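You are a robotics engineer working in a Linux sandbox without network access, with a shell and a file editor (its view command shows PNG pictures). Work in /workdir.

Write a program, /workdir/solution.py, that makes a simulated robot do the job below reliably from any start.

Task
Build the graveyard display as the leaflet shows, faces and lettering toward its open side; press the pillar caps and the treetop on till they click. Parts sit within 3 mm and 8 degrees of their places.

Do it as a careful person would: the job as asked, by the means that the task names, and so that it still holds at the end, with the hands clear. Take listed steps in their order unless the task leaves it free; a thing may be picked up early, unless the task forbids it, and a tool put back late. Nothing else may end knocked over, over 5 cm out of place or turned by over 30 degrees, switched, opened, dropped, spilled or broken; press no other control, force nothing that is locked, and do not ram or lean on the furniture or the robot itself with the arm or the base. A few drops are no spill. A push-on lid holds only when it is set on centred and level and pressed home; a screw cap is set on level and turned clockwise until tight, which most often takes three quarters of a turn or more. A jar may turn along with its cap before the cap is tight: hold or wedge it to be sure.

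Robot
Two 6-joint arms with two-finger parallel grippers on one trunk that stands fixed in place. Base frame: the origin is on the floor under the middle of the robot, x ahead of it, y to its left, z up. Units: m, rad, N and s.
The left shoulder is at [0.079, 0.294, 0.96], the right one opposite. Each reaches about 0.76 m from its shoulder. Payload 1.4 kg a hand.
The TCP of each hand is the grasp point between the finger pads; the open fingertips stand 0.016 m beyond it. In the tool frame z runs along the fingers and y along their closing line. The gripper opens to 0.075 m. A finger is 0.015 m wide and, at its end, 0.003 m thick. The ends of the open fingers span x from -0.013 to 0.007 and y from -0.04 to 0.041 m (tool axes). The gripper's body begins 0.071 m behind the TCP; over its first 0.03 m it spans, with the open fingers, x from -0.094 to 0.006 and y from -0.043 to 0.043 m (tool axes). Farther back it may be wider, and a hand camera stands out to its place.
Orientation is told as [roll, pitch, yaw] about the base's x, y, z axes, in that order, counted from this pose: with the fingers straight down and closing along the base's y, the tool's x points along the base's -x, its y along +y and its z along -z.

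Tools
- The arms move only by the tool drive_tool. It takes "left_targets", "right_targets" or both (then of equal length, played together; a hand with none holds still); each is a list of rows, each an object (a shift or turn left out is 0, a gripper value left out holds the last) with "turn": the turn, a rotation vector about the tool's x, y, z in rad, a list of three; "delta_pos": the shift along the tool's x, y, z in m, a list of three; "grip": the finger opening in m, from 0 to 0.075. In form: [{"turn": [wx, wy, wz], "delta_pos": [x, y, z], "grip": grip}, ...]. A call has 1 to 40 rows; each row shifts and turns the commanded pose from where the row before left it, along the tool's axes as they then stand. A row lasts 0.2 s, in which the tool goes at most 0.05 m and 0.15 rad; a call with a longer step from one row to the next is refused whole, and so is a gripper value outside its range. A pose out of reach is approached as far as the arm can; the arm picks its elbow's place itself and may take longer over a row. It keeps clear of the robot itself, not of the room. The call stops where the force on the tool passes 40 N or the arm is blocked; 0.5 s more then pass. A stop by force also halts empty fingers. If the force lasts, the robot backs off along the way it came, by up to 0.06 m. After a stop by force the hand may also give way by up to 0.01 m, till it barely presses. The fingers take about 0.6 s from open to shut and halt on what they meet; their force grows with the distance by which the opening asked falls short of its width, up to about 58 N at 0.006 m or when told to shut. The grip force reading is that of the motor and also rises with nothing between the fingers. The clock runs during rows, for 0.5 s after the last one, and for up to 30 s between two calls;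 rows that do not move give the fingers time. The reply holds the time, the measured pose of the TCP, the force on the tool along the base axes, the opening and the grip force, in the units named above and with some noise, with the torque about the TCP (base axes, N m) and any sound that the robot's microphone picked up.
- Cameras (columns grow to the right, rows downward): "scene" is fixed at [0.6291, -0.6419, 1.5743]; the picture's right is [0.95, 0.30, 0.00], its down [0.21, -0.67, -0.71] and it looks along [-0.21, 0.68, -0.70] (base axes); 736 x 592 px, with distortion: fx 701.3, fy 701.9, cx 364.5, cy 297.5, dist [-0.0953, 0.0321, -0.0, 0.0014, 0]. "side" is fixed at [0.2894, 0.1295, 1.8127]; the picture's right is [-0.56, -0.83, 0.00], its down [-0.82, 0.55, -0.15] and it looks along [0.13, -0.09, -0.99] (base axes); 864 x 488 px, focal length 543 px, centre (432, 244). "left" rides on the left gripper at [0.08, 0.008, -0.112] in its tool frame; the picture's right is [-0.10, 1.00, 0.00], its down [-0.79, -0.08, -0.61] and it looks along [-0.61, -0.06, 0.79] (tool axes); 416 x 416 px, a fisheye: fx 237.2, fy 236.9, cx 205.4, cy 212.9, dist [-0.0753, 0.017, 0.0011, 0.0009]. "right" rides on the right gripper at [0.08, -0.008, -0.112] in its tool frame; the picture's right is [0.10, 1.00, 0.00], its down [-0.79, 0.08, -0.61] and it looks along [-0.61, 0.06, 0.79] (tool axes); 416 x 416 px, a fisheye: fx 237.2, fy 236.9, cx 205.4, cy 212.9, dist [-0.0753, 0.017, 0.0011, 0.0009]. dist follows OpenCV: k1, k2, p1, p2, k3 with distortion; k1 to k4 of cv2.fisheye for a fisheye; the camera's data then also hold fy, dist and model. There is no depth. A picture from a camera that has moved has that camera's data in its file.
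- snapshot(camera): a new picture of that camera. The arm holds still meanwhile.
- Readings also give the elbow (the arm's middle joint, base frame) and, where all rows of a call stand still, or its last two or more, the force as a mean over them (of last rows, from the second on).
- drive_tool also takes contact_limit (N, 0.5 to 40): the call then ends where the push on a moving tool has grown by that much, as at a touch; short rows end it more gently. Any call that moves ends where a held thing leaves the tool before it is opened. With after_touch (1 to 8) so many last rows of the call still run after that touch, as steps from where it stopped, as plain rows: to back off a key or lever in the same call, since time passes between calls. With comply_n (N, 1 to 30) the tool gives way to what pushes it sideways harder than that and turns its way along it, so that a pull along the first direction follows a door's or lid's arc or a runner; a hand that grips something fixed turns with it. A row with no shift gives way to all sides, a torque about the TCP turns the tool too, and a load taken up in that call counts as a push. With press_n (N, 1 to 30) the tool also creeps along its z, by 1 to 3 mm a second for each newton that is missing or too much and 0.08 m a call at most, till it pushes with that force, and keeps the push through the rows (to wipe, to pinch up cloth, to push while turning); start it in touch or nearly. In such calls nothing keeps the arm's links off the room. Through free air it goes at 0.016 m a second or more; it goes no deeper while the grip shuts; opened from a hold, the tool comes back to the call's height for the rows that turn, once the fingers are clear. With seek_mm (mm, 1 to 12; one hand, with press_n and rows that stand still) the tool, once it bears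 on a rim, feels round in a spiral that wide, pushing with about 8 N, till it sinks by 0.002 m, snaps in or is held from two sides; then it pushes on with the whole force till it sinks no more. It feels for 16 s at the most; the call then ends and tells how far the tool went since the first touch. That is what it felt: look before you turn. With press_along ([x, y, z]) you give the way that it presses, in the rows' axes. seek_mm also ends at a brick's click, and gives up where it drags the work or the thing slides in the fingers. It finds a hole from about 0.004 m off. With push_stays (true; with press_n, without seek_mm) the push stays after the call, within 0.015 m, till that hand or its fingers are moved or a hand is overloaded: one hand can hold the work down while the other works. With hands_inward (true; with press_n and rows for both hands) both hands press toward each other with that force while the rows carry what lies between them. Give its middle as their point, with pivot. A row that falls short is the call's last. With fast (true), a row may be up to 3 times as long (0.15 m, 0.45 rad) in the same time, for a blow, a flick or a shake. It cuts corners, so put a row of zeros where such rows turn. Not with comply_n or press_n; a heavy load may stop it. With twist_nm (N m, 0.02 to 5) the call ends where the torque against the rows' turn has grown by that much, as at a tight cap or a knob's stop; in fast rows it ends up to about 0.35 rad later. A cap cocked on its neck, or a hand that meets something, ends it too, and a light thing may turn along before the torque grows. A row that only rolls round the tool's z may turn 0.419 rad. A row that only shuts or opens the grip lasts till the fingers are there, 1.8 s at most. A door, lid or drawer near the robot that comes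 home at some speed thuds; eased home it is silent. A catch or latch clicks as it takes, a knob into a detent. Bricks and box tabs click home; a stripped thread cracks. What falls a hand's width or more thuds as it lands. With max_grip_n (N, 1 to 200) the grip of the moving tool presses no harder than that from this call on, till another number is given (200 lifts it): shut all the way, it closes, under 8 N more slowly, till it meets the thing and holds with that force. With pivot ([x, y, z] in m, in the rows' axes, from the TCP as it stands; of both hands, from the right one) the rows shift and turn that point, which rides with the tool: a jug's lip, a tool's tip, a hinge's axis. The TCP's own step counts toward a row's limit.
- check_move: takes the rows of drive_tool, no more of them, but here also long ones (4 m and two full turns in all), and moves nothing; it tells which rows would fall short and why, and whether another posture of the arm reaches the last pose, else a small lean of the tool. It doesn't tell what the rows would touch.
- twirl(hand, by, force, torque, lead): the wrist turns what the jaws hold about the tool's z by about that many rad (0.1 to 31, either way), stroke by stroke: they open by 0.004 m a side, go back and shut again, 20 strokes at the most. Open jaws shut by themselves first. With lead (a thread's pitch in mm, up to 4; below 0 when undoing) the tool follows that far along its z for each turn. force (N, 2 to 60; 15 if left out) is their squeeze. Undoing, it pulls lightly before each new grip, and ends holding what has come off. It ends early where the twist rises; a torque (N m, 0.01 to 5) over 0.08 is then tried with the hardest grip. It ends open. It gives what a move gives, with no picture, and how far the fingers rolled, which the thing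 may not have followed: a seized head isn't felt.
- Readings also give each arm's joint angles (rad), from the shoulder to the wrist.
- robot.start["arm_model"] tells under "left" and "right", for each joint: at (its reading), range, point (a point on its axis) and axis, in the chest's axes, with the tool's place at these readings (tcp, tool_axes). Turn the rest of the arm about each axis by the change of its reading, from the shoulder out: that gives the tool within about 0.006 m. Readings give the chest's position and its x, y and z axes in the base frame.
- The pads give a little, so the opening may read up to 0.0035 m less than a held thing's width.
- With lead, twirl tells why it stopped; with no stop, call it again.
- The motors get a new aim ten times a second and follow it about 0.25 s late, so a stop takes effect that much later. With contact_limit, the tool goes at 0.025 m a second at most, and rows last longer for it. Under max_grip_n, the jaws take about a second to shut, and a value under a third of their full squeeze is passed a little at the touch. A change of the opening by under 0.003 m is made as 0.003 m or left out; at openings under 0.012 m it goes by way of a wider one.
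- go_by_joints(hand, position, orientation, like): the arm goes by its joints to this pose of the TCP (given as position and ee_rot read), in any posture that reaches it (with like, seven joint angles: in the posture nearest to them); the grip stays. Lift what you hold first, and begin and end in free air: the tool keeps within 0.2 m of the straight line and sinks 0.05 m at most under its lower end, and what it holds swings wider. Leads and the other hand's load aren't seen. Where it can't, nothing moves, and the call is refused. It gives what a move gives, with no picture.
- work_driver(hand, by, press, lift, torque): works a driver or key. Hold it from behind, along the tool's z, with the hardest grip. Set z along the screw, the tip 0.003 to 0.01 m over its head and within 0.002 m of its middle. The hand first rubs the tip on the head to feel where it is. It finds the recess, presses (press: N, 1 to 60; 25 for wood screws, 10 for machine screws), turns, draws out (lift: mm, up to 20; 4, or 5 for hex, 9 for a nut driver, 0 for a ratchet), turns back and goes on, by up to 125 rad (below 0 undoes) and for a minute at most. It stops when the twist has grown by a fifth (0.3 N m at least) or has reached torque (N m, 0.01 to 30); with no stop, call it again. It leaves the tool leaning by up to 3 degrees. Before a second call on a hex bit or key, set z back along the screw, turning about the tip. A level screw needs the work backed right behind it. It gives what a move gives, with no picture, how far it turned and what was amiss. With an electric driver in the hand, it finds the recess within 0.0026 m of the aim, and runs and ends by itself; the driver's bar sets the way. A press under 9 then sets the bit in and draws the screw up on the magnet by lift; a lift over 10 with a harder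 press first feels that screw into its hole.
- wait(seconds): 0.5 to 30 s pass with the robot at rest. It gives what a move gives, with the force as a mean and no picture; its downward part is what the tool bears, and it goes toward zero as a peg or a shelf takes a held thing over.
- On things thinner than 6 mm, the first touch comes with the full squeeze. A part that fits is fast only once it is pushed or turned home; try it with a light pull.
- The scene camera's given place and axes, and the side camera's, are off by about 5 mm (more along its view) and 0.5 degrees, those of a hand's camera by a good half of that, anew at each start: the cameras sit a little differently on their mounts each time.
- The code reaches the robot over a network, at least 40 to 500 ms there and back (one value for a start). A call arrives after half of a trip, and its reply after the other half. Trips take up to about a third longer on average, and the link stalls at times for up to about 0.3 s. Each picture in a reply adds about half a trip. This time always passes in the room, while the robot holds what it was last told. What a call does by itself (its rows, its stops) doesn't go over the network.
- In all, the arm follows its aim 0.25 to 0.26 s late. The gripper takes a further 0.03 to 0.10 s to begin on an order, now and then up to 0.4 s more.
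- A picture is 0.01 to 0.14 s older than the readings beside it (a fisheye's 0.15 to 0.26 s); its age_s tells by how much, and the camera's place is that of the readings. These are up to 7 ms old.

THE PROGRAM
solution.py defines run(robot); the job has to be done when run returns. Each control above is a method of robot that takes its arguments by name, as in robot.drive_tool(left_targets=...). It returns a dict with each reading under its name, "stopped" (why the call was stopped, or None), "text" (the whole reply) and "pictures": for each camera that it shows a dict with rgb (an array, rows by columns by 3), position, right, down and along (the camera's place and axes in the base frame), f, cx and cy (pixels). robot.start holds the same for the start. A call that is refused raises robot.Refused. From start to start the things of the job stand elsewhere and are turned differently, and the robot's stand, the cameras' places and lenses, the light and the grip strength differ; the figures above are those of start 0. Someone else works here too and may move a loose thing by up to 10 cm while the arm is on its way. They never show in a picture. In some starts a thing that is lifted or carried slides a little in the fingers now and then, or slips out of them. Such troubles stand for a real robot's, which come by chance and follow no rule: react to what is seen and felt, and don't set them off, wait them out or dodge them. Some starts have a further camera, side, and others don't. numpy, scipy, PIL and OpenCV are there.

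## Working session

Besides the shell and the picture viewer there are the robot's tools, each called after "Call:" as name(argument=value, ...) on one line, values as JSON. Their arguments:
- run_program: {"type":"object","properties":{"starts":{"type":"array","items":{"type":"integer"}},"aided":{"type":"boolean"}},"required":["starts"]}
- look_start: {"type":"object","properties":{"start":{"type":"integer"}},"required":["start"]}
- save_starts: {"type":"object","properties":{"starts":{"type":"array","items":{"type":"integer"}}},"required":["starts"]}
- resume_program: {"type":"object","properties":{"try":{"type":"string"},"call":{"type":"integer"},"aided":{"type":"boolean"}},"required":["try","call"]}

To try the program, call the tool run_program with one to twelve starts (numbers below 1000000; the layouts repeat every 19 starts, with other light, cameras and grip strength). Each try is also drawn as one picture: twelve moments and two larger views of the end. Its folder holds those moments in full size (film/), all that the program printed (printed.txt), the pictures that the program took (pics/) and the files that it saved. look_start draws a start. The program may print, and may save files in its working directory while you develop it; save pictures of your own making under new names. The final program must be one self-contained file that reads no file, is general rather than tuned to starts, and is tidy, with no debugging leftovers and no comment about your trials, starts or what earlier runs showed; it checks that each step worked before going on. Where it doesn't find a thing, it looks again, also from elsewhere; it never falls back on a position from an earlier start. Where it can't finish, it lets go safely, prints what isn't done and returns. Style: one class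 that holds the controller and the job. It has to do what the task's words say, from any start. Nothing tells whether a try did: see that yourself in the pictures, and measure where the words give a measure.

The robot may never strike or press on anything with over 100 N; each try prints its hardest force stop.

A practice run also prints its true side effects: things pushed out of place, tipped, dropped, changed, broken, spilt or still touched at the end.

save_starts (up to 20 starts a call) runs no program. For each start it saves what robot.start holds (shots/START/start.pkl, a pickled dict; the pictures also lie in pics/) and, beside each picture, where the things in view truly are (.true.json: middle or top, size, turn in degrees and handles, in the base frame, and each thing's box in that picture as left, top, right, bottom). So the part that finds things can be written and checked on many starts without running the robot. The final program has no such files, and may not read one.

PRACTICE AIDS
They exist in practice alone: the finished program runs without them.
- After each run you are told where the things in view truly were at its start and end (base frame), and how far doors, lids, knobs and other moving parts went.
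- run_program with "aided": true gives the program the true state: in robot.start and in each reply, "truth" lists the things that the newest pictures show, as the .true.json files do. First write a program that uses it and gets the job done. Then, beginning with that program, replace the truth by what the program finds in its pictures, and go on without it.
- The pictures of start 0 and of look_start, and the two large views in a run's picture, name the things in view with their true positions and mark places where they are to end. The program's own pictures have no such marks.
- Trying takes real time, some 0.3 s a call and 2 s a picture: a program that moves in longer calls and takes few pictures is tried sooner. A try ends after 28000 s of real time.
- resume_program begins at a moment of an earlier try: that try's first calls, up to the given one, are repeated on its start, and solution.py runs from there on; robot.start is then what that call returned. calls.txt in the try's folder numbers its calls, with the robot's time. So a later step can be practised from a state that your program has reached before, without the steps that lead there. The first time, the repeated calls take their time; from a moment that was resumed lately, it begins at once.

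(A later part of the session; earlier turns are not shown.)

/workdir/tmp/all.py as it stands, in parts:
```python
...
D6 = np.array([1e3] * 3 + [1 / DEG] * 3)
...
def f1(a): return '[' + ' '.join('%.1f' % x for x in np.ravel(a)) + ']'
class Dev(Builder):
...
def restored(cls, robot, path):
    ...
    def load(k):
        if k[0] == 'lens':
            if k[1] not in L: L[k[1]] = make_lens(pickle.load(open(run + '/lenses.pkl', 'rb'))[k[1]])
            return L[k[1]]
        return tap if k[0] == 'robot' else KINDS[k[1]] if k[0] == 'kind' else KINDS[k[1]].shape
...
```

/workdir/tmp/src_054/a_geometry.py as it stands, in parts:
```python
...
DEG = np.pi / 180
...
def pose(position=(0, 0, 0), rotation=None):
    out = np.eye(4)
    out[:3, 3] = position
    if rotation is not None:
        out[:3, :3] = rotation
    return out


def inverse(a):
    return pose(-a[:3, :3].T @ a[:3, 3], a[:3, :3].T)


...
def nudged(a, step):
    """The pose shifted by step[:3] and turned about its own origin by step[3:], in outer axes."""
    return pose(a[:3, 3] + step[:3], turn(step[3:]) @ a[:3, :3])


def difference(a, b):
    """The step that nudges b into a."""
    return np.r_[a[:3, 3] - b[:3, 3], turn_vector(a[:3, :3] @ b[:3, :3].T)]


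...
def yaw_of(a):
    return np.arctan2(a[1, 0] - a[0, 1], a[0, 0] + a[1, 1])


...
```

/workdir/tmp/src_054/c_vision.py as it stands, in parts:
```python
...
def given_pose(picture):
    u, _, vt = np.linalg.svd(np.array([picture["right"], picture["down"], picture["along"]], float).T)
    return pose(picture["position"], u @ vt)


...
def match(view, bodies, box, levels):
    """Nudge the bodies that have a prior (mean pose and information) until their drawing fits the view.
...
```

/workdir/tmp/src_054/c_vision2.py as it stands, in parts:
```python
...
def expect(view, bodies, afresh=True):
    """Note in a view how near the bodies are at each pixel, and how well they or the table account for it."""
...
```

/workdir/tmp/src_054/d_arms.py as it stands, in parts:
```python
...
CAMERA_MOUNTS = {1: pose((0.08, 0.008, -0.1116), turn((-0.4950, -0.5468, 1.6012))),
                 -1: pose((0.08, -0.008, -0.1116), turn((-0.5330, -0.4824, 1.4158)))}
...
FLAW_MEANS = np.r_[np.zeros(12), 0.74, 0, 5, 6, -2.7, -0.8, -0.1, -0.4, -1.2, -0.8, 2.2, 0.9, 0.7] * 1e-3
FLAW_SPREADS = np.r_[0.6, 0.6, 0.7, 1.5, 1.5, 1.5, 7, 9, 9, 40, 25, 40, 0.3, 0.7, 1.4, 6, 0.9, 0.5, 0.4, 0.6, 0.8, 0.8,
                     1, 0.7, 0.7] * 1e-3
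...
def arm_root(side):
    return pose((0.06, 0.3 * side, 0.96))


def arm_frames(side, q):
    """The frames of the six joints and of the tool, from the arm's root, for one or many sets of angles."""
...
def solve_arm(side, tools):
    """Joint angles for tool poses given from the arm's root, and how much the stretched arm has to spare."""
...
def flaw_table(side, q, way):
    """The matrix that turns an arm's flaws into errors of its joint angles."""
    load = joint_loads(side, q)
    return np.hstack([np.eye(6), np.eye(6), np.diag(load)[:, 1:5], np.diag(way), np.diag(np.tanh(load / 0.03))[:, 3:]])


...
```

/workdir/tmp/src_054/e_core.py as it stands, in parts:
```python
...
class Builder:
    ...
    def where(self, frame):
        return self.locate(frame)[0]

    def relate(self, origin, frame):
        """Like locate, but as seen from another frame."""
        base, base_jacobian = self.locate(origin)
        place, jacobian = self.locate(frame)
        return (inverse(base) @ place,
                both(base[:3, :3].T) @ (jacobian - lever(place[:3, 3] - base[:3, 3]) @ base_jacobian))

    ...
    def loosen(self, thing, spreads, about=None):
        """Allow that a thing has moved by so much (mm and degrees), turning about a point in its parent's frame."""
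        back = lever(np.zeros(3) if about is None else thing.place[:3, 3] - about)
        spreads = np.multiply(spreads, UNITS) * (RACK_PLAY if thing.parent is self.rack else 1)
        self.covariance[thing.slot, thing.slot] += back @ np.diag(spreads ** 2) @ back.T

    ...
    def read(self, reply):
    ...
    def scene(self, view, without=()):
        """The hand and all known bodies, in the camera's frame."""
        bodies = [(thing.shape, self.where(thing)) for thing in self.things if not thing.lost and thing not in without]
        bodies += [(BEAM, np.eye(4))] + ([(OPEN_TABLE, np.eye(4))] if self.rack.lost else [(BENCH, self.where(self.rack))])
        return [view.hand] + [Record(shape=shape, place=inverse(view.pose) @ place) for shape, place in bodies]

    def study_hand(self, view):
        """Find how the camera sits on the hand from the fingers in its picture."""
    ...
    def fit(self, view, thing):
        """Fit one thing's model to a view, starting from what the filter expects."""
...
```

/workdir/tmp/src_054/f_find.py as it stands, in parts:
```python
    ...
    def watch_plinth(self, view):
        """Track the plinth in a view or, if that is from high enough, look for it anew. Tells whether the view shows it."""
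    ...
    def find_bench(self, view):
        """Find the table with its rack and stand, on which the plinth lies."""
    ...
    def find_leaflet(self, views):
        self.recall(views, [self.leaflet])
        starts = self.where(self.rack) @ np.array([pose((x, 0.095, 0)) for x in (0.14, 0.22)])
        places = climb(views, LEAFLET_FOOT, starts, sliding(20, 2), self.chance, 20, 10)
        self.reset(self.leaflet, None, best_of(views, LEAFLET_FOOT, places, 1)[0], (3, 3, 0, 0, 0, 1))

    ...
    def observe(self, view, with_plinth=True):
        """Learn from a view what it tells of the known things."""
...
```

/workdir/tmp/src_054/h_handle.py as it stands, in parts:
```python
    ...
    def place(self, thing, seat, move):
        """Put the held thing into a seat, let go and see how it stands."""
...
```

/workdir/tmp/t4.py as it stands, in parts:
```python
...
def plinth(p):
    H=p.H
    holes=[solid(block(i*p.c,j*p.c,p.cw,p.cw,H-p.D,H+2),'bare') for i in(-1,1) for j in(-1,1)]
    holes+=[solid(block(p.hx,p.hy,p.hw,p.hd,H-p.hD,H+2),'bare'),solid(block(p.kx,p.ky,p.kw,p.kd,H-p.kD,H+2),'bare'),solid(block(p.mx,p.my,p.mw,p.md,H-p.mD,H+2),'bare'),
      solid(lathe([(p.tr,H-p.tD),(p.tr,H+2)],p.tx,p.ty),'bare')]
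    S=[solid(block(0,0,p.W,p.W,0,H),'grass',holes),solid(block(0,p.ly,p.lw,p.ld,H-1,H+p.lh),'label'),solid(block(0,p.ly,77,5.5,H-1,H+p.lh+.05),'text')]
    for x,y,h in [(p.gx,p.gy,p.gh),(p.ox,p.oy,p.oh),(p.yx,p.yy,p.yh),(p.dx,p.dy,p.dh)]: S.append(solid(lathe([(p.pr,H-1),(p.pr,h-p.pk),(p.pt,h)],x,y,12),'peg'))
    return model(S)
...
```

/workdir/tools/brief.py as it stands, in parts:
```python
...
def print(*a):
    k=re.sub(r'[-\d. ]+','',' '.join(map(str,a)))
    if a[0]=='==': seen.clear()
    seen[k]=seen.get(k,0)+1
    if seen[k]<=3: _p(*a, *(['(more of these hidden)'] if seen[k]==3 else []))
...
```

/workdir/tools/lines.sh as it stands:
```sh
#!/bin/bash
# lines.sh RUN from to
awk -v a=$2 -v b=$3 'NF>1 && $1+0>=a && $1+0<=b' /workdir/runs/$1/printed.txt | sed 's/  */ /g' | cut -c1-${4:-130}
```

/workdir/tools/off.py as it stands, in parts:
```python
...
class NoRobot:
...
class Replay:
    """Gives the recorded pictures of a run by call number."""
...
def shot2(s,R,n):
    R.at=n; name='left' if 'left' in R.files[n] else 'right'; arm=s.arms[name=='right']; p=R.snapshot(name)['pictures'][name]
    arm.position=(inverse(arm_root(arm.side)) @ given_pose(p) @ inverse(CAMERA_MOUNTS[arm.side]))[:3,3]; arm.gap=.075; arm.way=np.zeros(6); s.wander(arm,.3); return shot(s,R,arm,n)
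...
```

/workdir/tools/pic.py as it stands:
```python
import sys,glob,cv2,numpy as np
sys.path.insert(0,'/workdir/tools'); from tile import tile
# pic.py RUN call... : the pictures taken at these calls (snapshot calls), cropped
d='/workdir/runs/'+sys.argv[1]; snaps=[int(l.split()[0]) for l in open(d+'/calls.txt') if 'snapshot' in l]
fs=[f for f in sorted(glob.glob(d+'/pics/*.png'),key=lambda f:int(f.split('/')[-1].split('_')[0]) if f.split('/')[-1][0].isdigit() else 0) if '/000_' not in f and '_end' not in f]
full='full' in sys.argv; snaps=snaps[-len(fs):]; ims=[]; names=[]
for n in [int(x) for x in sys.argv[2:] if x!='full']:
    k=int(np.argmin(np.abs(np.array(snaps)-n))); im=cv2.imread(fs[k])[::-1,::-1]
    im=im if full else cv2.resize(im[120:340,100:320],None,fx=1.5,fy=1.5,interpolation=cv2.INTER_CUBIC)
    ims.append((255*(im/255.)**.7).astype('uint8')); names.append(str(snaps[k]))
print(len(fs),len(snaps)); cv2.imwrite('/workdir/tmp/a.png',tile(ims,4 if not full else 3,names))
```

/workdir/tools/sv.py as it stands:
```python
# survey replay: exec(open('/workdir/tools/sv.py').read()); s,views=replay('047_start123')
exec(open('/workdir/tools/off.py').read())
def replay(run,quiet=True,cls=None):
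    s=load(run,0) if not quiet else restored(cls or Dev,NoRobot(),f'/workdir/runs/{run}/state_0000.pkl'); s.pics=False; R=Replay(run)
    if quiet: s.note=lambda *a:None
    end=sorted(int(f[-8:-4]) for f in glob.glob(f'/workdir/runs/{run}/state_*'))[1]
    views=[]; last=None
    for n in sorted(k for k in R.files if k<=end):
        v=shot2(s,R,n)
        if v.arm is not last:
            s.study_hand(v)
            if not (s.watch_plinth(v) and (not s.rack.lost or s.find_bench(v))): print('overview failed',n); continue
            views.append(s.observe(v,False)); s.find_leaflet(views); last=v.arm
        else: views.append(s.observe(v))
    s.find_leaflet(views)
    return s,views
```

```bash
cd /workdir; python tools/pic.py 054_start204 4 6 8 10 12 14 full; cat > tmp/t202.py <<'E'
exec(open('/workdir/tools/sv.py').read())
os.chdir('/workdir/tmp/out')
class D(Dev):
    def fuse(s,sg):
        for g in sg:
            d=difference(g.place,s.relate(g.origin,g.frame)[0])*D6
        Dev.fuse(s,sg)
        a=s.arms[0]; print('     step',f1(d),'off',f1(a.flaws[6:12]*1e3),'cam',f1(difference(a.camera.place,CAMERA_MOUNTS[1])*D6),'root',f1(difference(a.root.place,arm_root(1))*D6),'pl',f1(s.where(s.plinth)[:2,3]*1e3),'%.1f'%(yaw_of(s.where(s.plinth))/DEG))
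run='054_start204'
s=restored(D,NoRobot(),f'/workdir/runs/{run}/state_0000.pkl'); s.pics=False; R=Replay(run)
for k,n in enumerate((4,6,8,10,12,14)):
    v=shot2(s,R,n); print(n,v.arm.angles)
    if k==0:
        s.study_hand(v); s.watch_plinth(v); s.find_bench(v); s.observe(v,False); s.find_leaflet([v])
    else: s.observe(v)
E
python tmp/t202.py | cut -c1-220
```

```text
203 203
4 [ 0.73 -0.05  1.89  0.87  1.69  0.27]
     step [2.2 -3.3 2.5 0.1 0.2 0.1] off [0.0 -0.0 -0.0 0.0 0.0 0.0] cam [-0.6 -1.9 -3.8 0.2 -0.1 0.0] root [0.0 0.0 0.0 0.0 -0.6 0.0] pl [0.0 0.0] 0.0
4   plinth q0.12 s1.7 b0.87 
     step [-1.5 -8.9 16.1 1.6 -1.7 -0.9] off [0.0 -2.0 -1.3 -21.0 24.9 -16.6] cam [-0.6 -1.9 -3.7 0.2 -0.2 0.0] root [-0.0 0.0 0.1 0.0 -0.8 -0.0] pl [636.5 60.6] -84.2
4   bench [648.2 259.4 740.0] -89.49 6254.47 27519.33
4 FOUND fence [648.2 259.4 744.0] up [0.0 0.0 1.0] yaw -89 [70.3 448.7 314.7] 
4   rack q0.50 s2.4 b0.20 
     step [8.3 -1.1 -0.3 0.4 0.5 -0.6] off [3.2 -2.7 -0.1 -23.5 21.0 -23.4] cam [-0.5 -1.9 -3.7 0.2 -0.2 0.0] root [-0.2 -0.1 -0.5 0.1 -0.8 -0.0] pl [635.5 55.7] -84.8
4 FOUND trunk [655.2 -190.8 744.0] up [0.0 0.0 1.0] yaw -89 [85.5 108.1 103.7] 
4 FOUND cross [654.7 -136.5 744.0] up [0.0 0.0 1.0] yaw -89 [55.8 146.5 94.8] 
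6 [0.27 0.82 1.23 0.6  1.47 0.13]
6   plinth q0.07 s1.0 b0.84 
     step [-0.0 1.2 -0.1 -0.2 0.1 -0.2] off [3.6 -4.1 -1.4 -22.8 23.3 -23.4] cam [-0.6 -1.9 -3.8 0.2 -0.1 0.0] root [-0.2 -0.1 -0.2 0.1 -0.7 -0.0] pl [635.6 56.0] -84.7
6 FOUND fence [615.0 261.8 744.0] up [0.0 0.0 1.0] yaw -89 [1273.2 2047.2 1759.7] 
6 FOUND fence [691.4 262.7 744.0] up [0.0 0.0 1.0] yaw -89 [953.0 1286.5 1206.7] 
6   rack q0.21 s0.7 b0.27 
     step [0.1 -0.1 -0.2 -0.0 -0.1 0.1] off [3.8 -3.9 -2.4 -22.6 23.2 -22.0] cam [-0.6 -2.0 -3.8 0.2 -0.1 0.0] root [-0.2 -0.1 -0.1 0.2 -0.7 -0.0] pl [635.9 56.0] -84.6
6   stand q0.16 s1.3 b0.47 
     step [1.7 2.6 5.4 -0.1 0.0 -0.2] off [5.0 -4.9 -2.0 -21.6 23.3 -23.4] cam [-0.6 -2.0 -3.8 0.2 -0.1 0.0] root [-0.4 -0.1 -0.3 0.2 -0.7 -0.0] pl [635.0 55.4] -84.7
8 [0.37 0.95 1.11 0.87 1.2  1.19]
8   plinth q0.42 s13.1 b0.49 
     step [9.9 6.4 11.7 -0.7 3.7 -2.5] off [4.0 -17.6 -6.3 -3.8 39.7 -57.6] cam [1.0 -1.7 -3.7 0.6 -0.1 0.1] root [-0.1 -0.0 -7.8 -1.3 -0.5 0.0] pl [642.6 61.7] -82.5
8   stand q1.13 s4.3 b0.00 
10 [ 0.15  0.54  1.65  0.59  1.62 -0.53]
10   plinth q0.68 s15.8 b0.86 
     step [-13.9 -11.0 5.2 -0.6 -9.9 4.9] off [5.5 -6.0 -5.3 -38.4 7.9 -18.1] cam [1.9 -2.3 -3.8 0.0 -0.2 0.0] root [-0.3 0.1 -0.1 0.7 -1.5 -0.0] pl [653.3 53.0] -91.4
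10   rack q1.28 s2.6 b0.02 
12 [ 0.2   0.96  0.89  1.02  1.54 -0.84]
12   plinth q0.68 s18.7 b0.38 
     step [-16.6 -8.1 -1.1 -1.1 -11.1 5.5] off [1.6 -5.3 -6.5 -40.6 -6.0 -27.1] cam [1.9 -3.4 -4.0 -0.9 -0.2 -0.0] root [-0.3 0.1 -5.0 0.4 -1.7 -0.0] pl [647.8 49.2] -103.3
12   rack q1.23 s4.0 b0.09 
12 GAP fence [614.1 260.9 744.0] -1226/1886
14 [0.75 0.93 1.06 0.81 1.6  1.41]
14   plinth q0.20 s10.9 b0.87 
     step [41.0 -5.6 -22.0 -5.5 12.4 -11.3] off [-1.1 -8.3 -8.5 -33.5 -2.1 -37.7] cam [2.0 -3.7 -3.9 -0.9 -0.1 0.0] root [-0.3 0.0 -7.4 -0.1 -1.6 -0.0] pl [612.0 75.4] -86.3
14   stand q1.36 s4.4 b-0.08 
```

View /workdir/tmp/a.png

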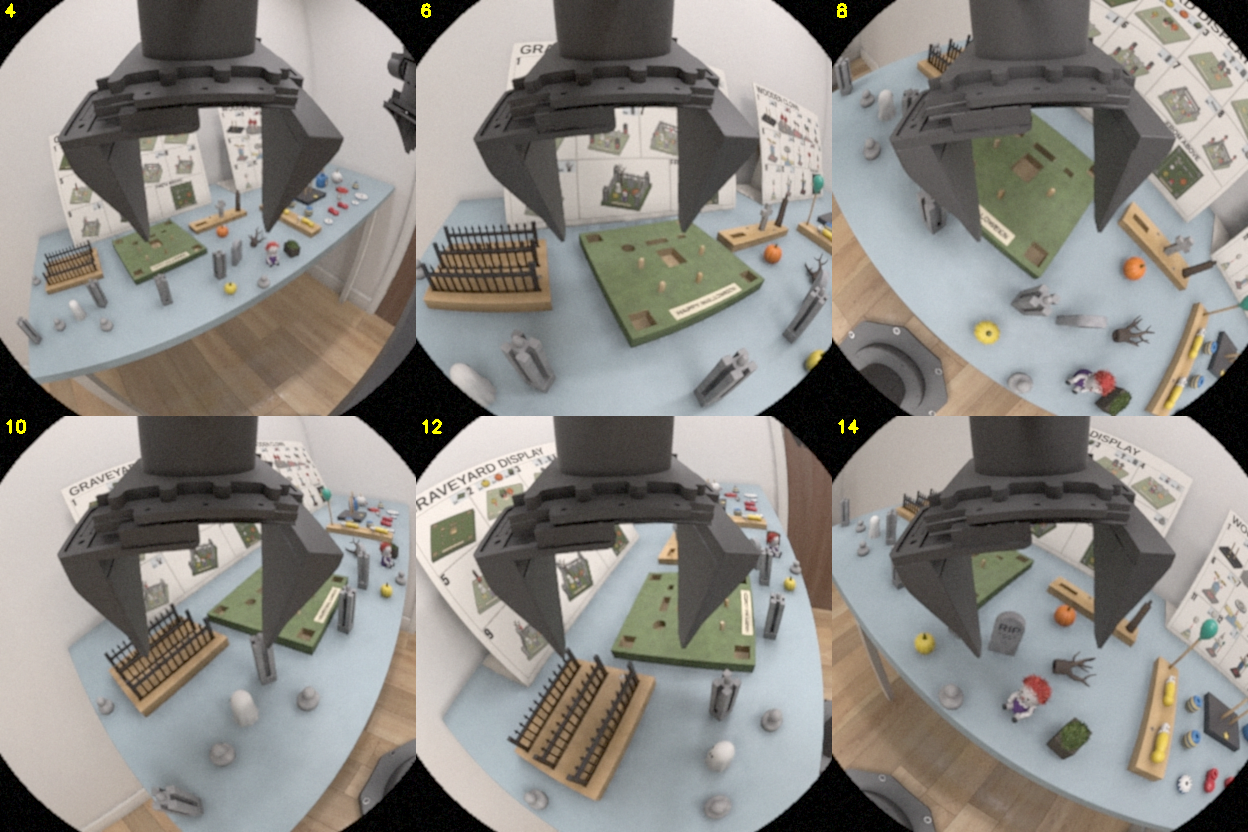

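```bash
cd /workdir; cat > tmp/t203.py <<'E'
exec(open('/workdir/tools/sv.py').read())
os.chdir('/workdir/tmp/out')
run='054_start204'
for n in (40,150,300,500,900):
    s=load(run,n)
    for a in s.arms: print('  ',a.name,'off',f1(a.flaws[6:12]*1e3),'sag',f1(a.flaws[12:16]*1e3),'cam',f1(difference(a.camera.place,CAMERA_MOUNTS[a.side])*D6),'root',f1(difference(a.root.place,arm_root(a.side))*D6))
s=restored(Dev,NoRobot(),f'/workdir/runs/{run}/state_0000.pkl'); s.pics=False; R=Replay(run); s.note=lambda *a:None
obs=[]
for k,n in enumerate((4,6,8,10,12,14,16,18)):
    v=shot2(s,R,n)
    if k==0: s.study_hand(v); s.watch_plinth(v); s.find_bench(v); keep=s.plinth.place.copy()
    cov=s.covariance.copy(); s.loosen(s.plinth,(15,15,15,4,4,4)); expect(v,s.scene(v,s.parts+[s.plinth])); f=max([s.fit(v,s.plinth) for _ in range(3)],key=lambda f:f.backing-f.misfit); s.covariance=cov
    P=v.pose@f.place; print(n,v.arm.angles,'q%.2f b%.2f'%(f.misfit,f.backing),f1(difference(P,keep)*D6))
    obs.append((v.arm.angles.copy(),f.place))
from scipy.optimize import least_squares
a=s.arms[0]
def res(x,show=False):
    P=nudged(keep,np.r_[x[6:8],0,0,0,x[8]]); root=nudged(arm_root(1),np.r_[0,0,x[9],x[10],x[11]-.011,0]); cam=nudged(a.camera.place,x[12:18]); out=[]
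    for q,pl in obs:
        fl=FLAW_MEANS.copy(); fl[6:12]=x[:6]
        d=difference(root@arm_frames(1,q+flaw_table(1,q,np.zeros(6))@fl)[6]@cam@pl,P); out.append(d/[.001,.001,.001,.005,.005,.005])
        if show: print(f1(d*D6))
    return np.r_[np.ravel(out),x[:6]/FLAW_SPREADS[6:12]/3,x[9:12]/[.003,.007,.007],x[12:18]/([.002]*3+[.005]*3)]
r=least_squares(res,np.zeros(18),loss='soft_l1'); res(r.x,True); print(f1(r.x*1e3))
E
python tmp/t203.py | cut -c1-220
```

```text
/workdir/runs/054_start204/state_0036.pkl
   left off [18.5 2.4 -10.4 -52.4 20.3 7.9] sag [-1.0 0.9 7.7 16.5] cam [1.5 -1.2 -4.8 0.1 0.3 -0.0] root [-2.0 1.0 -5.1 0.8 -1.4 -0.1]
   right off [-12.1 1.1 5.7 -44.2 -12.5 26.6] sag [0.8 0.0 4.2 4.5] cam [0.3 1.0 2.9 -0.2 -0.2 -0.4] root [1.8 -0.6 2.6 -0.3 -0.7 -0.0]
/workdir/runs/054_start204/state_0144.pkl
   left off [18.1 11.2 -8.4 -47.6 20.5 0.4] sag [-0.2 -0.1 5.6 27.9] cam [-0.2 -3.5 -4.7 -0.6 -0.0 0.0] root [-2.4 2.1 -1.7 -0.0 -0.9 -0.1]
   right off [-13.3 2.6 5.5 -41.9 -11.8 26.8] sag [0.7 -0.3 4.1 4.5] cam [0.3 0.9 3.0 -0.2 -0.1 -0.4] root [2.2 -1.0 2.3 -0.3 -0.7 -0.0]
/workdir/runs/054_start204/state_0259.pkl
   left off [8.6 12.2 -24.1 -26.7 10.6 -16.9] sag [0.3 -0.9 12.3 26.3] cam [0.6 -3.4 -4.6 -0.5 -0.1 0.1] root [-1.4 0.2 -4.2 0.3 -1.2 -0.1]
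   right off [-13.6 1.5 5.4 -41.2 -11.6 28.1] sag [0.7 -0.3 4.1 4.4] cam [0.2 0.9 3.0 -0.2 -0.1 -0.4] root [1.4 -0.6 1.8 -0.3 -0.7 -0.0]
/workdir/runs/054_start204/state_0497.pkl
   left off [8.6 10.2 -12.2 -28.3 13.4 -31.2] sag [0.5 -1.7 11.2 14.2] cam [0.3 -2.6 -3.5 -0.1 -0.0 -0.2] root [1.4 -0.2 -0.1 0.4 -0.9 -0.1]
   right off [-8.4 0.3 8.1 -45.5 -13.4 29.7] sag [0.7 -0.2 4.7 8.9] cam [-0.5 1.1 3.7 -0.1 -0.1 -0.4] root [0.8 -2.3 1.1 -0.3 -0.8 -0.0]
/workdir/runs/054_start204/state_0816.pkl
   left off [8.8 20.6 0.3 -36.7 18.1 -29.8] sag [0.3 -1.1 4.6 7.6] cam [-0.8 -2.2 -3.8 0.1 -0.0 -0.1] root [3.2 -1.2 3.0 0.2 -1.1 -0.1]
   right off [-8.3 0.1 8.1 -43.8 -12.7 30.0] sag [0.8 -0.2 3.5 9.3] cam [-0.3 1.1 3.8 -0.1 -0.1 -0.5] root [0.6 -2.2 1.3 -0.2 -0.8 -0.0]
4 [ 0.73 -0.05  1.89  0.87  1.69  0.27] q0.12 b0.83 [-0.1 0.0 0.0 -0.1 -0.0 -0.1]
6 [0.27 0.82 1.23 0.6  1.47 0.13] q0.07 b0.84 [0.3 -2.3 0.7 -0.2 0.2 0.1]
8 [0.37 0.95 1.11 0.87 1.2  1.19] q0.06 b0.93 [-51.4 18.6 2.0 0.1 0.3 -0.8]
10 [ 0.15  0.54  1.65  0.59  1.62 -0.53] q0.16 b0.81 [-48.3 21.4 1.1 -0.0 0.2 -0.7]
12 [ 0.2   0.96  0.89  1.02  1.54 -0.84] q0.10 b0.81 [-51.1 17.5 2.5 -0.2 0.6 -1.1]
14 [0.75 0.93 1.06 0.81 1.6  1.41] q0.09 b0.93 [-52.8 20.5 4.7 0.8 0.5 -0.5]
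16 [ 0.    0.86  1.15  1.04  1.33 -0.96] q0.23 b0.77 [-49.2 20.8 2.6 -0.1 0.7 -0.8]
18 [0.64 1.08 0.88 0.67 1.95 1.07] q0.20 b0.82 [-51.6 18.4 2.2 0.1 -0.0 -0.8]
[54.8 -1.1 -1.4 0.0 -0.1 0.6]
[54.3 -0.2 -0.4 -0.1 -0.1 0.8]
[-0.1 -0.4 0.0 -0.3 -0.2 -0.2]
[-0.3 2.8 -0.7 0.2 -0.0 0.1]
[-0.1 -1.0 0.1 -0.1 0.1 -0.4]
[-0.8 0.4 1.8 0.3 0.5 0.0]
[-0.3 2.2 0.5 -0.0 0.2 -0.1]
[-0.6 -0.2 0.4 -0.0 -0.1 -0.1]
[-389.1 -0.1 12.2 -42.3 20.9 -24.8 -4.1 234.0 368.3 -0.0 7.0 -4.4 -1.3 -0.4 -0.9 -1.1 5.4 0.3]
```

```bash
cd /workdir; tools/lines.sh 054_start200 515 630 150
```

```text
517 plinth q0.28 s1.2 b0.49 
517 cap q0.08 s0.8 b0.78 
517 PLACED back left cap [0.1 0.1 0.1 0.3 0.4 0.1] True
517 PLAN t1090 cpu84 back right cap [431.2 -122.2] right cost 12.7 to back right cap tilts 20 20 w23 z7 lean False
520 cap q0.07 s1.6 b0.89 
522 landed [-0.6 0.5 0.7 0.2 -0.1 0.3] [-1.4 -2.0 0.2]
523 grip 21.4 of 23.4, 54.9 N
525 cap q0.25 s1.3 b1.00 held [4.2 -0.0 20.2]
527 cap q0.24 s0.6 b1.00 held [3.4 0.1 20.1]
527 plinth q1.09 s5.1 b0.31 
527 plinth q0.59 s22.7 b0.38 
527 TROUBLE the plinth is not where it was
528 lag [19.1 12.0 37.2 53.5 -91.0 -2.0] s475
528 PLAN t1121 cpu87 back right cap [523.8 -40.2] right cost 0.8 DUMP [429.4 -113.9 761.1]
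529 lag [31.5 20.0 23.9 69.4 -122.7 0.6] s784
529 TROUBLE the arm did not get through
530 lag [21.3 13.8 17.6 58.6 -109.4 -2.3] s65
530 PLAN t1129 cpu87 aside cap [376.9 -143.7] right cost 0.3 to [431.8 -111.4] tilts 7 21 w22 z7 lean False
531 TROUBLE the arm did not get through
532 PLAN t1134 cpu87 aside cap [397.8 -131.1] right cost 0.3 to [431.8 -111.4] tilts 13 21 w22 z7 lean False
534 cap q0.20 s0.5 b1.00 held [3.4 0.0 20.2]
538 cap q0.08 s1.3 b0.88 
538 PLAN t1142 cpu91 back right cap [432.3 -110.7] right cost 6.1 to back right cap tilts 26 26 w23 z7 lean False
540 cap q0.09 s0.5 b0.90 
542 landed [-0.9 -1.8 -0.7 -0.2 0.0 -0.4] [-1.3 0.8 0.4]
545 landed [-2.4 -1.9 -1.1 -0.2 0.3 -0.1] [-1.8 -0.9 0.8]
548 landed [0.6 -0.4 0.2 -0.5 -0.1 -0.2] [-2.6 -1.3 0.3]
549 grip 21.8 of 23.4, 55.1 N
551 cap q0.22 s1.1 b1.00 held [5.0 0.0 19.5]
553 cap q0.21 s0.5 b1.00 held [5.8 0.1 19.4]
553 plinth q0.35 s4.5 b0.38 
553 TROUBLE the plinth is not where it was
554 PLAN t1173 cpu92 back right cap [562.1 -14.2] right cost 3.0 to back right cap tilts 26 27 w23 z7 lean False
556 cap q0.23 s1.4 b1.00 held [5.9 0.1 19.5]
556 plinth q1.21 s8.7 b0.07 
556 plinth q0.86 s15.1 b0.29 
556 TROUBLE the plinth is not where it was
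557 PLAN t1179 cpu94 aside cap [551.3 -24.0] right cost 0.4 to [431.4 -121.4] tilts 27 27 w23 z7 lean False
559 cap q0.19 s0.7 b1.00 held [5.9 0.1 19.0]
563 cap q0.09 s0.6 b0.89 
563 PLAN t1190 cpu95 back right cap [431.3 -121.9] right cost 5.6 to back right cap tilts 0 0 w23 z7 lean False
565 cap q0.07 s2.3 b0.80 
567 landed [0.3 0.0 0.9 -0.3 -0.1 -0.2] [0.2 0.3 1.1]
568 grip 21.4 of 23.4, 54.6 N
570 cap q0.19 s0.5 b1.00 held [0.3 0.0 21.2]
573 cap q0.42 s1.3 b1.00 held [0.6 0.1 21.2]
573 plinth q1.00 s12.6 b0.06 
573 plinth q0.66 s4.6 b0.34 
573 TROUBLE the plinth is not where it was
574 lag [-23.7 -15.7 -5.7 -65.8 95.9 -1.7] s1163
574 PLAN t1217 cpu96 back right cap [548.2 -30.5] right cost 0.9 to back right cap tilts 6 0 w22 z7 lean False
577 cap q0.22 s0.6 b1.00 held [0.4 0.0 21.1]
577 plinth q0.92 s2.9 b0.38 
577 plinth q0.31 s2.2 b0.46 
577 pillar q0.31 s1.0 b0.55 
577 TROUBLE there is no room for the hand
578 PLAN t1232 cpu98 aside cap [414.4 -25.9] right cost 0.3 to [431.7 -111.4] tilts 1 0 w22 z7 lean False
580 cap q0.18 s0.5 b1.00 held [0.5 0.0 21.1]
584 cap q0.08 s0.3 b0.85 
584 PLAN t1240 cpu99 back right cap [432.0 -112.2] right cost 12.4 to back right cap tilts 20 20 w23 z7 lean False
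586 cap q0.07 s1.3 b0.88 
588 landed [-1.3 -0.0 0.6 -0.1 -0.0 0.1] [-0.9 -0.4 0.4]
589 grip 21.4 of 23.4, 54.9 N
591 cap q0.25 s1.0 b1.00 held [1.8 0.0 21.0]
593 cap q0.26 s0.4 b1.00 held [2.4 0.1 21.2]
593 plinth q0.41 s9.4 b0.40 
593 pillar q0.28 s4.1 b0.68 
595 ! stopped in row 10 (right hand): the arm was blocked; the commanded pose is now the measured one ['stopped in row 10 (right hand): the arm was bl
595 hover [13.2 7.2 31.0] aside [0.0 0.0] F 8.58
596 cap q0.57 s2.7 b1.00 held [2.4 0.1 21.2]
596 plinth q1.06 s9.2 b0.32 
596 plinth q0.75 s22.0 b0.34 
596 TROUBLE the plinth is not where it was
597 PLAN t1268 cpu102 back right cap [555.3 -22.6] right cost 0.7 DUMP [430.5 -116.6 761.4]
598 lag [-9.7 -5.1 -9.2 -17.1 25.5 1.4] s44
599 cap q0.52 s2.9 b1.00 held [1.9 -0.0 21.7]
603 cap q0.07 s1.9 b0.88 
603 PLAN t1280 cpu107 back right cap [442.9 -100.4] right cost 8.1 to back right cap tilts 28 28 w23 z7 lean False
605 cap q0.07 s0.8 b0.85 
607 landed [4.0 1.6 6.4 0.1 -0.6 0.2] [-0.4 -0.2 0.7]
608 TROUBLE the fingers do not get to the cap
610 PLAN t1295 cpu111 back right cap [442.9 -100.7] right cost 7.8 to back right cap tilts 28 28 w23 z7 lean False
612 cap q0.09 s0.6 b0.84 
614 landed [2.9 1.2 3.4 0.5 -0.7 -0.1] [-1.0 -0.7 0.2]
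616 landed [1.0 0.2 2.2 0.3 -0.7 -0.1] [-1.6 -0.9 2.1]
617 grip 21.4 of 23.4, 54.7 N
619 cap q0.16 s0.6 b1.00 held [5.4 -0.0 20.5]
621 cap q0.25 s0.6 b1.00 held [5.7 0.1 20.4]
621 plinth q1.16 s7.5 b0.21 
621 plinth q0.35 s3.3 b0.34 
621 TROUBLE the plinth is not where it was
622 PLAN t1324 cpu113 back right cap [576.2 -2.1] right cost 0.9 DUMP [427.9 -108.8 761.2]
624 cap q0.15 s0.3 b1.00 held [5.8 0.1 20.3]
628 cap q0.10 s0.7 b0.87 
628 PLAN t1336 cpu116 back right cap [433.5 -109.4] right cost 5.3 to back right cap tilts 23 23 w23 z7 lean False
630 cap q0.07 s0.5 b0.89 
```

```bash
cd /workdir; for r in runs/054_start20* runs/047_start* runs/045_start*; do echo $(basename $r) $(grep -E "^[0-9]+   [a-z ]+ q[0-9.]+ s[0-9.]+" $r/printed.txt | python -c "
import sys,re
o=[]
for l in sys.stdin:
    m=re.match(r'(\d+)\s+([a-z ]+) q([\d.]+) s([\d.]+) b([-\d.]+)',l)
    if float(m[4])>5.5 and float(m[3])<.9 and float(m[5])>-.1: o.append(f'{m[1]}:{m[2][:5]}:{float(m[4]):.0f}'+('h' if 'held' in l else ''))
print(len(o),' '.join(o[:14]))"); done
```

```text
054_start200 6 25:rack:6 162:cross:6h 527:plint:23 556:plint:15 593:plint:9 596:plint:22
054_start201 0
054_start202 0
054_start203 0
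054_start204 30 8:plint:13 10:plint:16 12:plint:19 14:plint:12 16:plint:13 18:plint:10 21:plint:6 85:plint:17 101:plint:13 103:plint:14 107:plint:8 182:plint:10 185:plint:8 208:plint:8
054_start205 1 464:opini:6
054_start206 0
054_start207 2 556:plint:6 805:opini:7
054_start208 2 670:stand:6 750:opini:6
054_start209 0
047_start104 1 700:opini:6
047_start105 4 25:rack:7 27:stand:7 31:stand:6 166:plint:11
047_start113 1 585:opini:6
047_start121 15 36:plint:8 36:stand:7 207:cross:6h 441:pilla:8 616:fence:6 633:fence:7 656:fence:6 693:fence:11 698:fence:6 765:fence:8 797:rack:6 800:fence:6 813:fence:8 842:fence:7
047_start123 0
047_start127 2 400:opini:6 568:opini:7
047_start140 3 183:cross:6h 261:cross:7h 668:fence:6
047_start142 1 732:opini:6
047_start159 3 185:cross:6h 483:trunk:7h 501:trunk:7
047_start99 1 718:opini:6
045_start100 0
045_start101 5 181:heads:8 196:heads:7 213:heads:8h 225:heads:6h 227:heads:6h
045_start102 2 206:cross:6 671:plint:6
045_start103 0
045_start106 2 459:opini:6 623:opini:6
045_start108 35 674:opini:10 678:opini:9 681:opini:6 715:opini:8 751:ghost:6 786:ghost:6 815:opini:7 836:opini:6 876:ghost:6 879:opini:9 886:opini:6 910:plint:7 917:opini:6 930:rack:6
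045_start112 1 287:trunk:6
045_start96 0
045_start97 0
045_start98 1 459:plint:6
```

```bash
cd /workdir; python tools/pic.py 054_start200 527 553 556 573 593 596 full; grep -E "^(52[4-9]|53[01]|55[2-6]|59[2-6]) " runs/054_start200/calls.txt | cut -c1-150; ls runs/054_start200/film | head -20
```

```text
209 209
524 1111.2 s drive_tool
525 1111.4 s snapshot
526 1117.3 s drive_tool
527 1117.5 s snapshot
528 1120.8 s drive_tool
529 1127.3 s drive_tool
530 1128.9 s drive_tool
531 1132.0 s drive_tool
552 1170.6 s drive_tool
553 1170.8 s snapshot
554 1173.1 s drive_tool
555 1175.8 s drive_tool
556 1176.0 s snapshot
592 1259.7 s drive_tool
593 1259.8 s snapshot
594 1262.0 s drive_tool
595 1264.6 s drive_tool
596 1264.8 s snapshot
00_0s.png
01_41s.png
02_93s.png
03_165s.png
04_272s.png
05_381s.png
06_593s.png
07_815s.png
08_1007s.png
09_1179s.png
10_1456s.png
11_1674s.png
```

View /workdir/tmp/a.png

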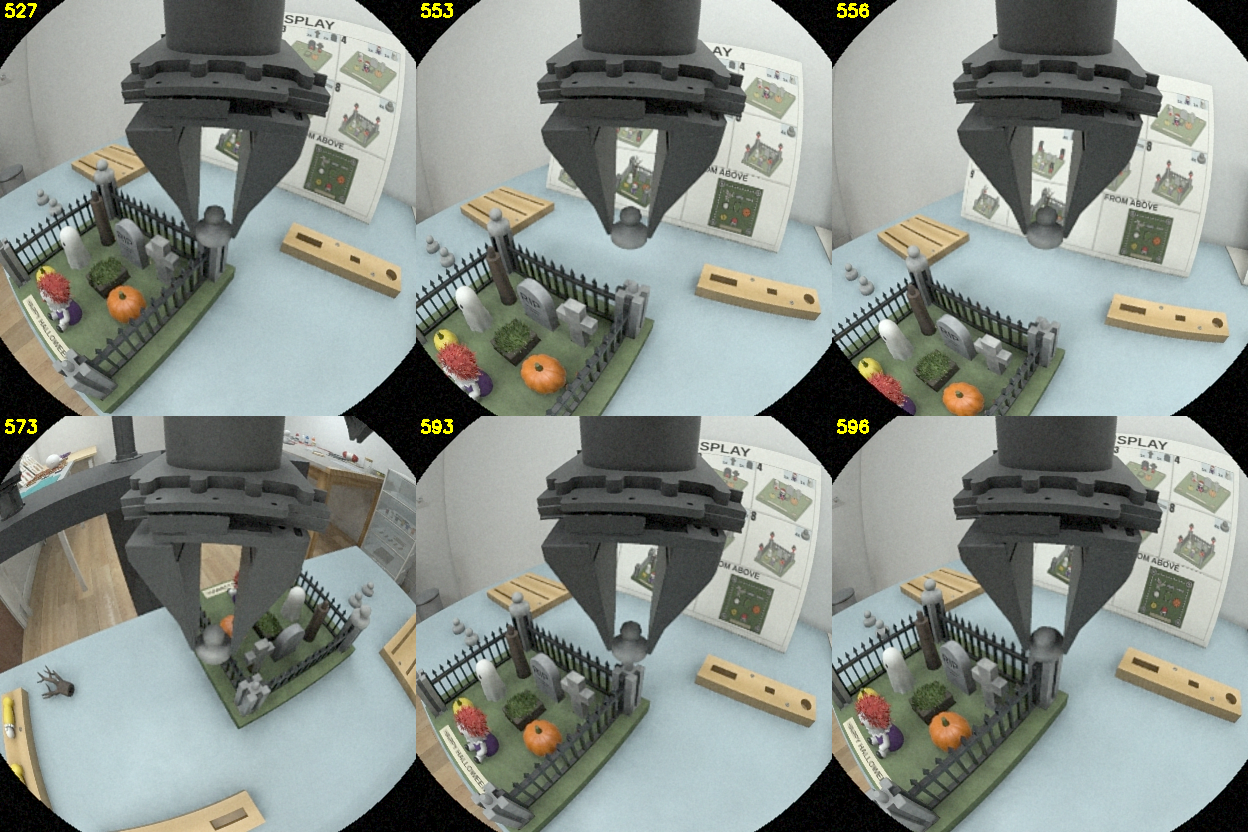

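```bash
cd /workdir; cat > tmp/t204.py <<'E'
exec(open('/workdir/tools/off.py').read())
def moves(run):
    out=[]
    with open(f'/workdir/runs/{run}/moves.pkl','rb') as f:
        while True:
            try: out.append(pickle.load(f))
            except EOFError: return out
np.set_printoptions(precision=3)
for m in moves('054_start200'):
    if 520<=m['n']<=533 or 550<=m['n']<=557 or 571<=m['n']<=576 or 592<=m['n']<=597: print(m['n'],len(m['sent']),'path',m['path'][-1],'cmd',m['sent'][-1],'got',m['a1'],'F',m['force'].round(1))
R=Replay('054_start200')
for n in (525,527,553,556,573,593,596):
    p=json.load(open(R.files[n][:-4]+'.json')); print(n,{k:v for k,v in p.items() if k in('age_s','position')}, solve_arm(-1,inverse(arm_root(-1)) @ given_pose(p) @ inverse(CAMERA_MOUNTS[-1])))
E
python tmp/t204.py | cut -c1-220
```

```text
521 3 path [ 0.456  0.443  2.017  0.194  1.508 -0.026] cmd [ 0.452  0.426  2.026  0.183  1.501 -0.033] got [ 0.458  0.441  2.018  0.195  1.511 -0.024] F [ 1.   0.5 -1.4]
522 9 path [0.476 0.612 1.944 0.132 1.549 0.019] cmd [0.48  0.624 1.937 0.122 1.556 0.026] got [0.477 0.608 1.949 0.129 1.546 0.016] F [-1.4 -2.   0.2]
524 8 path [0.475 0.506 1.895 0.279 1.551 0.02 ] cmd [0.471 0.488 1.888 0.287 1.551 0.02 ] got [0.474 0.508 1.898 0.277 1.551 0.021] F [ 0.3 -0.3 -1.2]
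526 25 path [0.543 1.131 0.57  0.975 1.573 0.087] cmd [0.547 1.146 0.562 0.983 1.58  0.094] got [0.544 1.138 0.568 0.981 1.578 0.089] F [-4.5 -2.9 -0.5]
528 5 path [0.544 1.213 0.345 1.128 1.58  0.092] cmd [0.544 1.228 0.337 1.135 1.58  0.092] got [0.543 1.168 0.563 1.06  1.578 0.089] F [-16.9 -10.6  -4.6]
529 24 path [ 0.466  0.583  1.809  0.333  1.437 -0.162] cmd [ 0.462  0.564  1.817  0.322  1.43  -0.169] got [ 0.46   0.609  1.848  0.409  1.443 -0.171] F [ 2.   1.3 -0.5]
530 5 path [ 0.458  0.44   1.658  0.768  1.443 -0.173] cmd [ 0.454  0.423  1.651  0.776  1.443 -0.18 ] got [ 0.452  0.476  1.671  0.844  1.446 -0.182] F [-0.1  0.7 -2. ]
531 11 path [0.499 0.548 1.906 0.223 1.554 0.041] cmd [0.503 0.56  1.914 0.212 1.561 0.048] got [0.497 0.553 1.938 0.273 1.559 0.031] F [ 0.6 -0.3  0.6]
532 5 path [0.492 0.378 1.753 0.631 1.558 0.029] cmd [0.488 0.36  1.746 0.639 1.558 0.021] got [0.49  0.396 1.761 0.662 1.557 0.024] F [-0.5 -0.3 -1.1]
533 9 path [0.499 0.549 1.906 0.223 1.551 0.041] cmd [0.503 0.56  1.914 0.212 1.543 0.048] got [0.502 0.549 1.914 0.241 1.549 0.04 ] F [ 0.  -0.2  0.9]
550 8 path [0.505 0.463 1.994 0.132 1.615 0.17 ] cmd [0.505 0.445 1.986 0.14  1.615 0.17 ] got [0.507 0.465 2.    0.127 1.618 0.171] F [-0.1  0.2 -1.1]
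552 25 path [0.561 1.086 0.678 0.817 1.643 0.22 ] cmd [0.565 1.1   0.67  0.824 1.651 0.227] got [0.561 1.082 0.696 0.803 1.648 0.22 ] F [-3.7 -2.8 -0.7]
554 5 path [0.559 1.128 0.491 0.963 1.648 0.221] cmd [0.559 1.142 0.483 0.97  1.648 0.221] got [0.558 1.113 0.537 0.937 1.648 0.22 ] F [-3.8 -3.  -2.2]
555 10 path [0.549 0.944 0.943 0.687 1.643 0.22 ] cmd [0.545 0.92  0.952 0.676 1.636 0.22 ] got [0.548 0.963 0.905 0.714 1.644 0.22 ] F [4.4 2.8 0.3]
557 5 path [0.549 0.968 0.817 0.799 1.645 0.222] cmd [0.549 0.981 0.809 0.807 1.645 0.222] got [0.549 0.963 0.83  0.79  1.644 0.222] F [-4.1 -2.6 -0.5]
572 47 path [ 0.607  1.074  0.675  1.289  1.551 -1.946] cmd [ 0.61   1.088  0.667  1.298  1.543 -1.953] got [ 0.607  1.081  0.66   1.297  1.546 -1.939] F [-3.4 -2.3 -0.8]
574 5 path [ 0.607  1.102  0.573  1.366  1.545 -1.937] cmd [ 0.607  1.116  0.565  1.375  1.545 -1.937] got [ 0.606  1.112  0.554  1.259  1.545 -1.94 ] F [-3.9 -3.5  0.1]
576 48 path [0.581 0.74  1.289 1.003 1.545 1.441] cmd [0.577 0.719 1.298 0.993 1.545 1.448] got [0.58  0.734 1.3   0.995 1.545 1.445] F [ 1.9  1.4 -0.2]
592 25 path [0.543 1.133 0.561 0.991 1.573 0.085] cmd [0.546 1.147 0.553 0.999 1.58  0.092] got [0.543 1.12  0.606 0.963 1.574 0.089] F [-4.1 -2.8 -1. ]
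594 3 path [0.557 1.129 0.59  0.924 1.611 0.064] cmd [0.561 1.143 0.582 0.913 1.618 0.057] got [0.557 1.142 0.575 0.922 1.609 0.065] F [1.5 1.3 1. ]
595 11 path [0.537 1.241 0.41  1.025 1.57  0.084] cmd [0.534 1.255 0.402 1.033 1.563 0.092] got [0.538 1.114 0.588 0.874 1.576 0.086] F [-32.9 -19.8   8.6]
597 5 path [0.54  1.185 0.409 1.01  1.578 0.087] cmd [0.54  1.199 0.401 1.018 1.578 0.087] got [0.541 1.151 0.519 0.977 1.575 0.086] F [-10.2  -6.4  -1.2]
525 {'position': [0.3315, -0.1654, 0.8787], 'age_s': 0.211} (array([0.474, 0.508, 1.899, 0.276, 1.553, 0.023]), np.float64(0.16743096349302))
527 {'position': [0.4485, -0.061, 0.927], 'age_s': 0.213} (array([0.545, 1.142, 0.559, 0.984, 1.581, 0.092]), np.float64(0.006552302643204055))
553 {'position': [0.4504, -0.0374, 0.9173], 'age_s': 0.232} (array([0.56 , 1.082, 0.694, 0.806, 1.649, 0.222]), np.float64(0.013250888107365077))
556 {'position': [0.439, -0.0501, 0.9212], 'age_s': 0.225} (array([0.549, 0.964, 0.903, 0.716, 1.646, 0.222]), np.float64(0.0280447463907168))
573 {'position': [0.5915, -0.0664, 0.9763], 'age_s': 0.23} (array([ 0.607,  1.084,  0.653,  1.304,  1.545, -1.937]), np.float64(0.010931560113007222))
593 {'position': [0.4477, -0.0623, 0.9278], 'age_s': 0.211} (array([0.544, 1.12 , 0.597, 0.963, 1.576, 0.09 ]), np.float64(0.008208372422109145))
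596 {'position': [0.4621, -0.0563, 0.924], 'age_s': 0.23} (array([0.54 , 1.133, 0.572, 0.893, 1.578, 0.087]), np.float64(0.007097579650121144))
```

View /workdir/runs/054_start200/film/09_1179s.png

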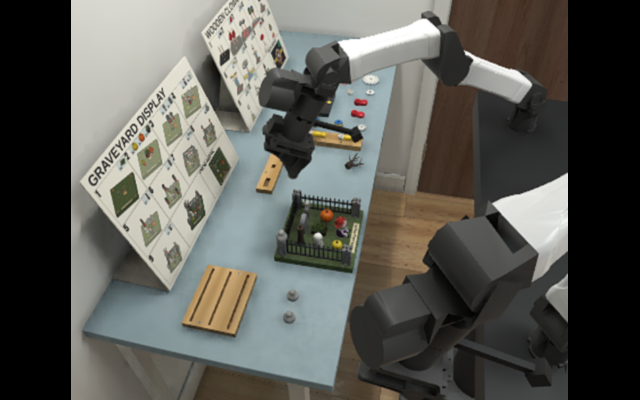

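```bash
cd /workdir; cat > tmp/t205.py <<'E'
exec(open('/workdir/tools/off.py').read())
def moves(run):
    out=[]
    with open(f'{run}/moves.pkl','rb') as f:
        while True:
            try: out.append(pickle.load(f))
            except EOFError: return out
np.set_printoptions(precision=3)
for run in sorted(glob.glob('/workdir/runs/054_*')+glob.glob('/workdir/runs/047_*')):
    M=[m for m in moves(run) if m['rest']>=3 and len(m['sent'])]
    line=[]
    for side in (1,-1):
        for lo,hi in ((0,.5),(.5,.7),(.7,1.),(1.,3)):
            e=[np.abs(m['a1']-m['path'][-1])[1:4].max()*1e3 for m in M if m['side']==side and lo<m['path'][-1][2]<=hi]
            line.append('%3d:%3.0f/%3.0f'%(len(e),np.median(e),np.percentile(e,90)) if e else ' '*11)
        line.append('|')
    print(run[-8:],*line)
E
python tmp/t205.py; grep -rh "joints allow" runs/0[0-2]*/printed.txt | head -3 | cut -c1-300
```

```text
start104              10: 12/ 23  23:  7/ 19  50:  6/ 11 |               1:  9/  9  22:  6/ 14  65:  5/ 10 |
start105   2: 29/ 38   4: 16/ 20  22:  7/ 16  61:  6/ 14 |               2:  8/ 10  23: 10/ 16  40:  7/ 14 |
start113               1: 11/ 11  17:  8/ 14  76:  5/  8 |               3: 17/ 18  10:  9/ 14  44:  4/  9 |
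start121                          10:  9/ 15  41:  5/ 12 |   5: 65/106  13: 12/ 27  57:  6/ 14  90:  5/ 10 |
start123                           7:  6/ 17  23:  6/ 11 |              32:  8/ 15 134:  7/ 14  51:  6/  9 |
start127   2: 18/ 23              10:  6/  9  75:  4/  8 |                           6:  8/ 15  51:  5/ 11 |
start140               1: 20/ 20  16: 17/ 27  53:  9/ 14 |   1: 23/ 23   6: 20/ 67  43:  7/ 14  86:  6/ 14 |
start142               9: 19/ 37  24:  9/ 19  62:  8/ 14 |   2: 82/122   2: 38/ 43  23: 12/ 28  54:  7/ 14 |
start159               1:  4/  4   6: 10/ 27  22: 10/188 |   3: 29/ 31   8: 14/ 61  23:  6/ 17  69:  7/ 14 |
_start99   2: 25/ 27   5: 12/ 14  30:  6/ 12 126:  4/ 10 |                          14:  7/ 17  23:  5/ 10 |
start200   1:  8/  8   5:  8/ 13  26: 10/ 17  64:  5/ 10 |   1:179/179   5: 15/ 34  19: 11/ 17  74:  6/ 14 |
start201               4: 15/ 26  17:  9/ 22  82:  7/ 12 |   3: 14/ 67   1: 23/ 23  13: 12/ 17  32:  7/ 14 |
start202               1: 24/ 24  10:  7/ 14 107:  5/  9 |               1: 20/ 20   9:  5/ 15  17:  5/  9 |
start203   2: 36/ 42               7:  8/ 18  94:  5/  7 |                           4:  9/ 12  48:  6/ 10 |
start204   1: 51/ 51   7:  9/ 43  63:  8/ 16  76:  6/ 11 |               1: 19/ 19  21: 12/ 17  38:  6/ 12 |
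start205   2: 23/ 35   6: 21/ 31  10:  9/ 27  47:  7/ 12 |               6: 16/ 23  11:  7/ 17  76:  7/ 13 |
start206   1: 74/ 74              18:  9/ 17  75:  5/  9 |               1: 15/ 15  14:  9/ 16  44:  5/ 10 |
start207               4: 21/ 28  22:  7/ 13 107:  5/  9 |               3: 13/ 20   9:  6/ 14  24:  5/ 10 |
start208               1:  3/  3  22: 11/ 23  91:  6/ 12 |               1: 10/ 10  12:  8/ 10  47:  5/ 11 |
start209               6: 10/ 27  34:  9/ 15  92:  5/ 10 |               1: 27/ 27  26: 10/ 16  72:  6/ 13 |
right joints allow a turn about the tool's z of: [2.443, -1.92]
dict_keys(['stopped', 'text', 't', 'left_position', 'left_ee_rot', 'left_ft_force', 'left_mean force', 'left_ft_torque', 'left_finger_gap', 'left_grip_force', 'left_joint angles', 'left_elbow', 'right_position', 'right_ee_rot', 'right_ft_force', 'right_mean force', 'right_ft_torque', 'right_finger_g
```

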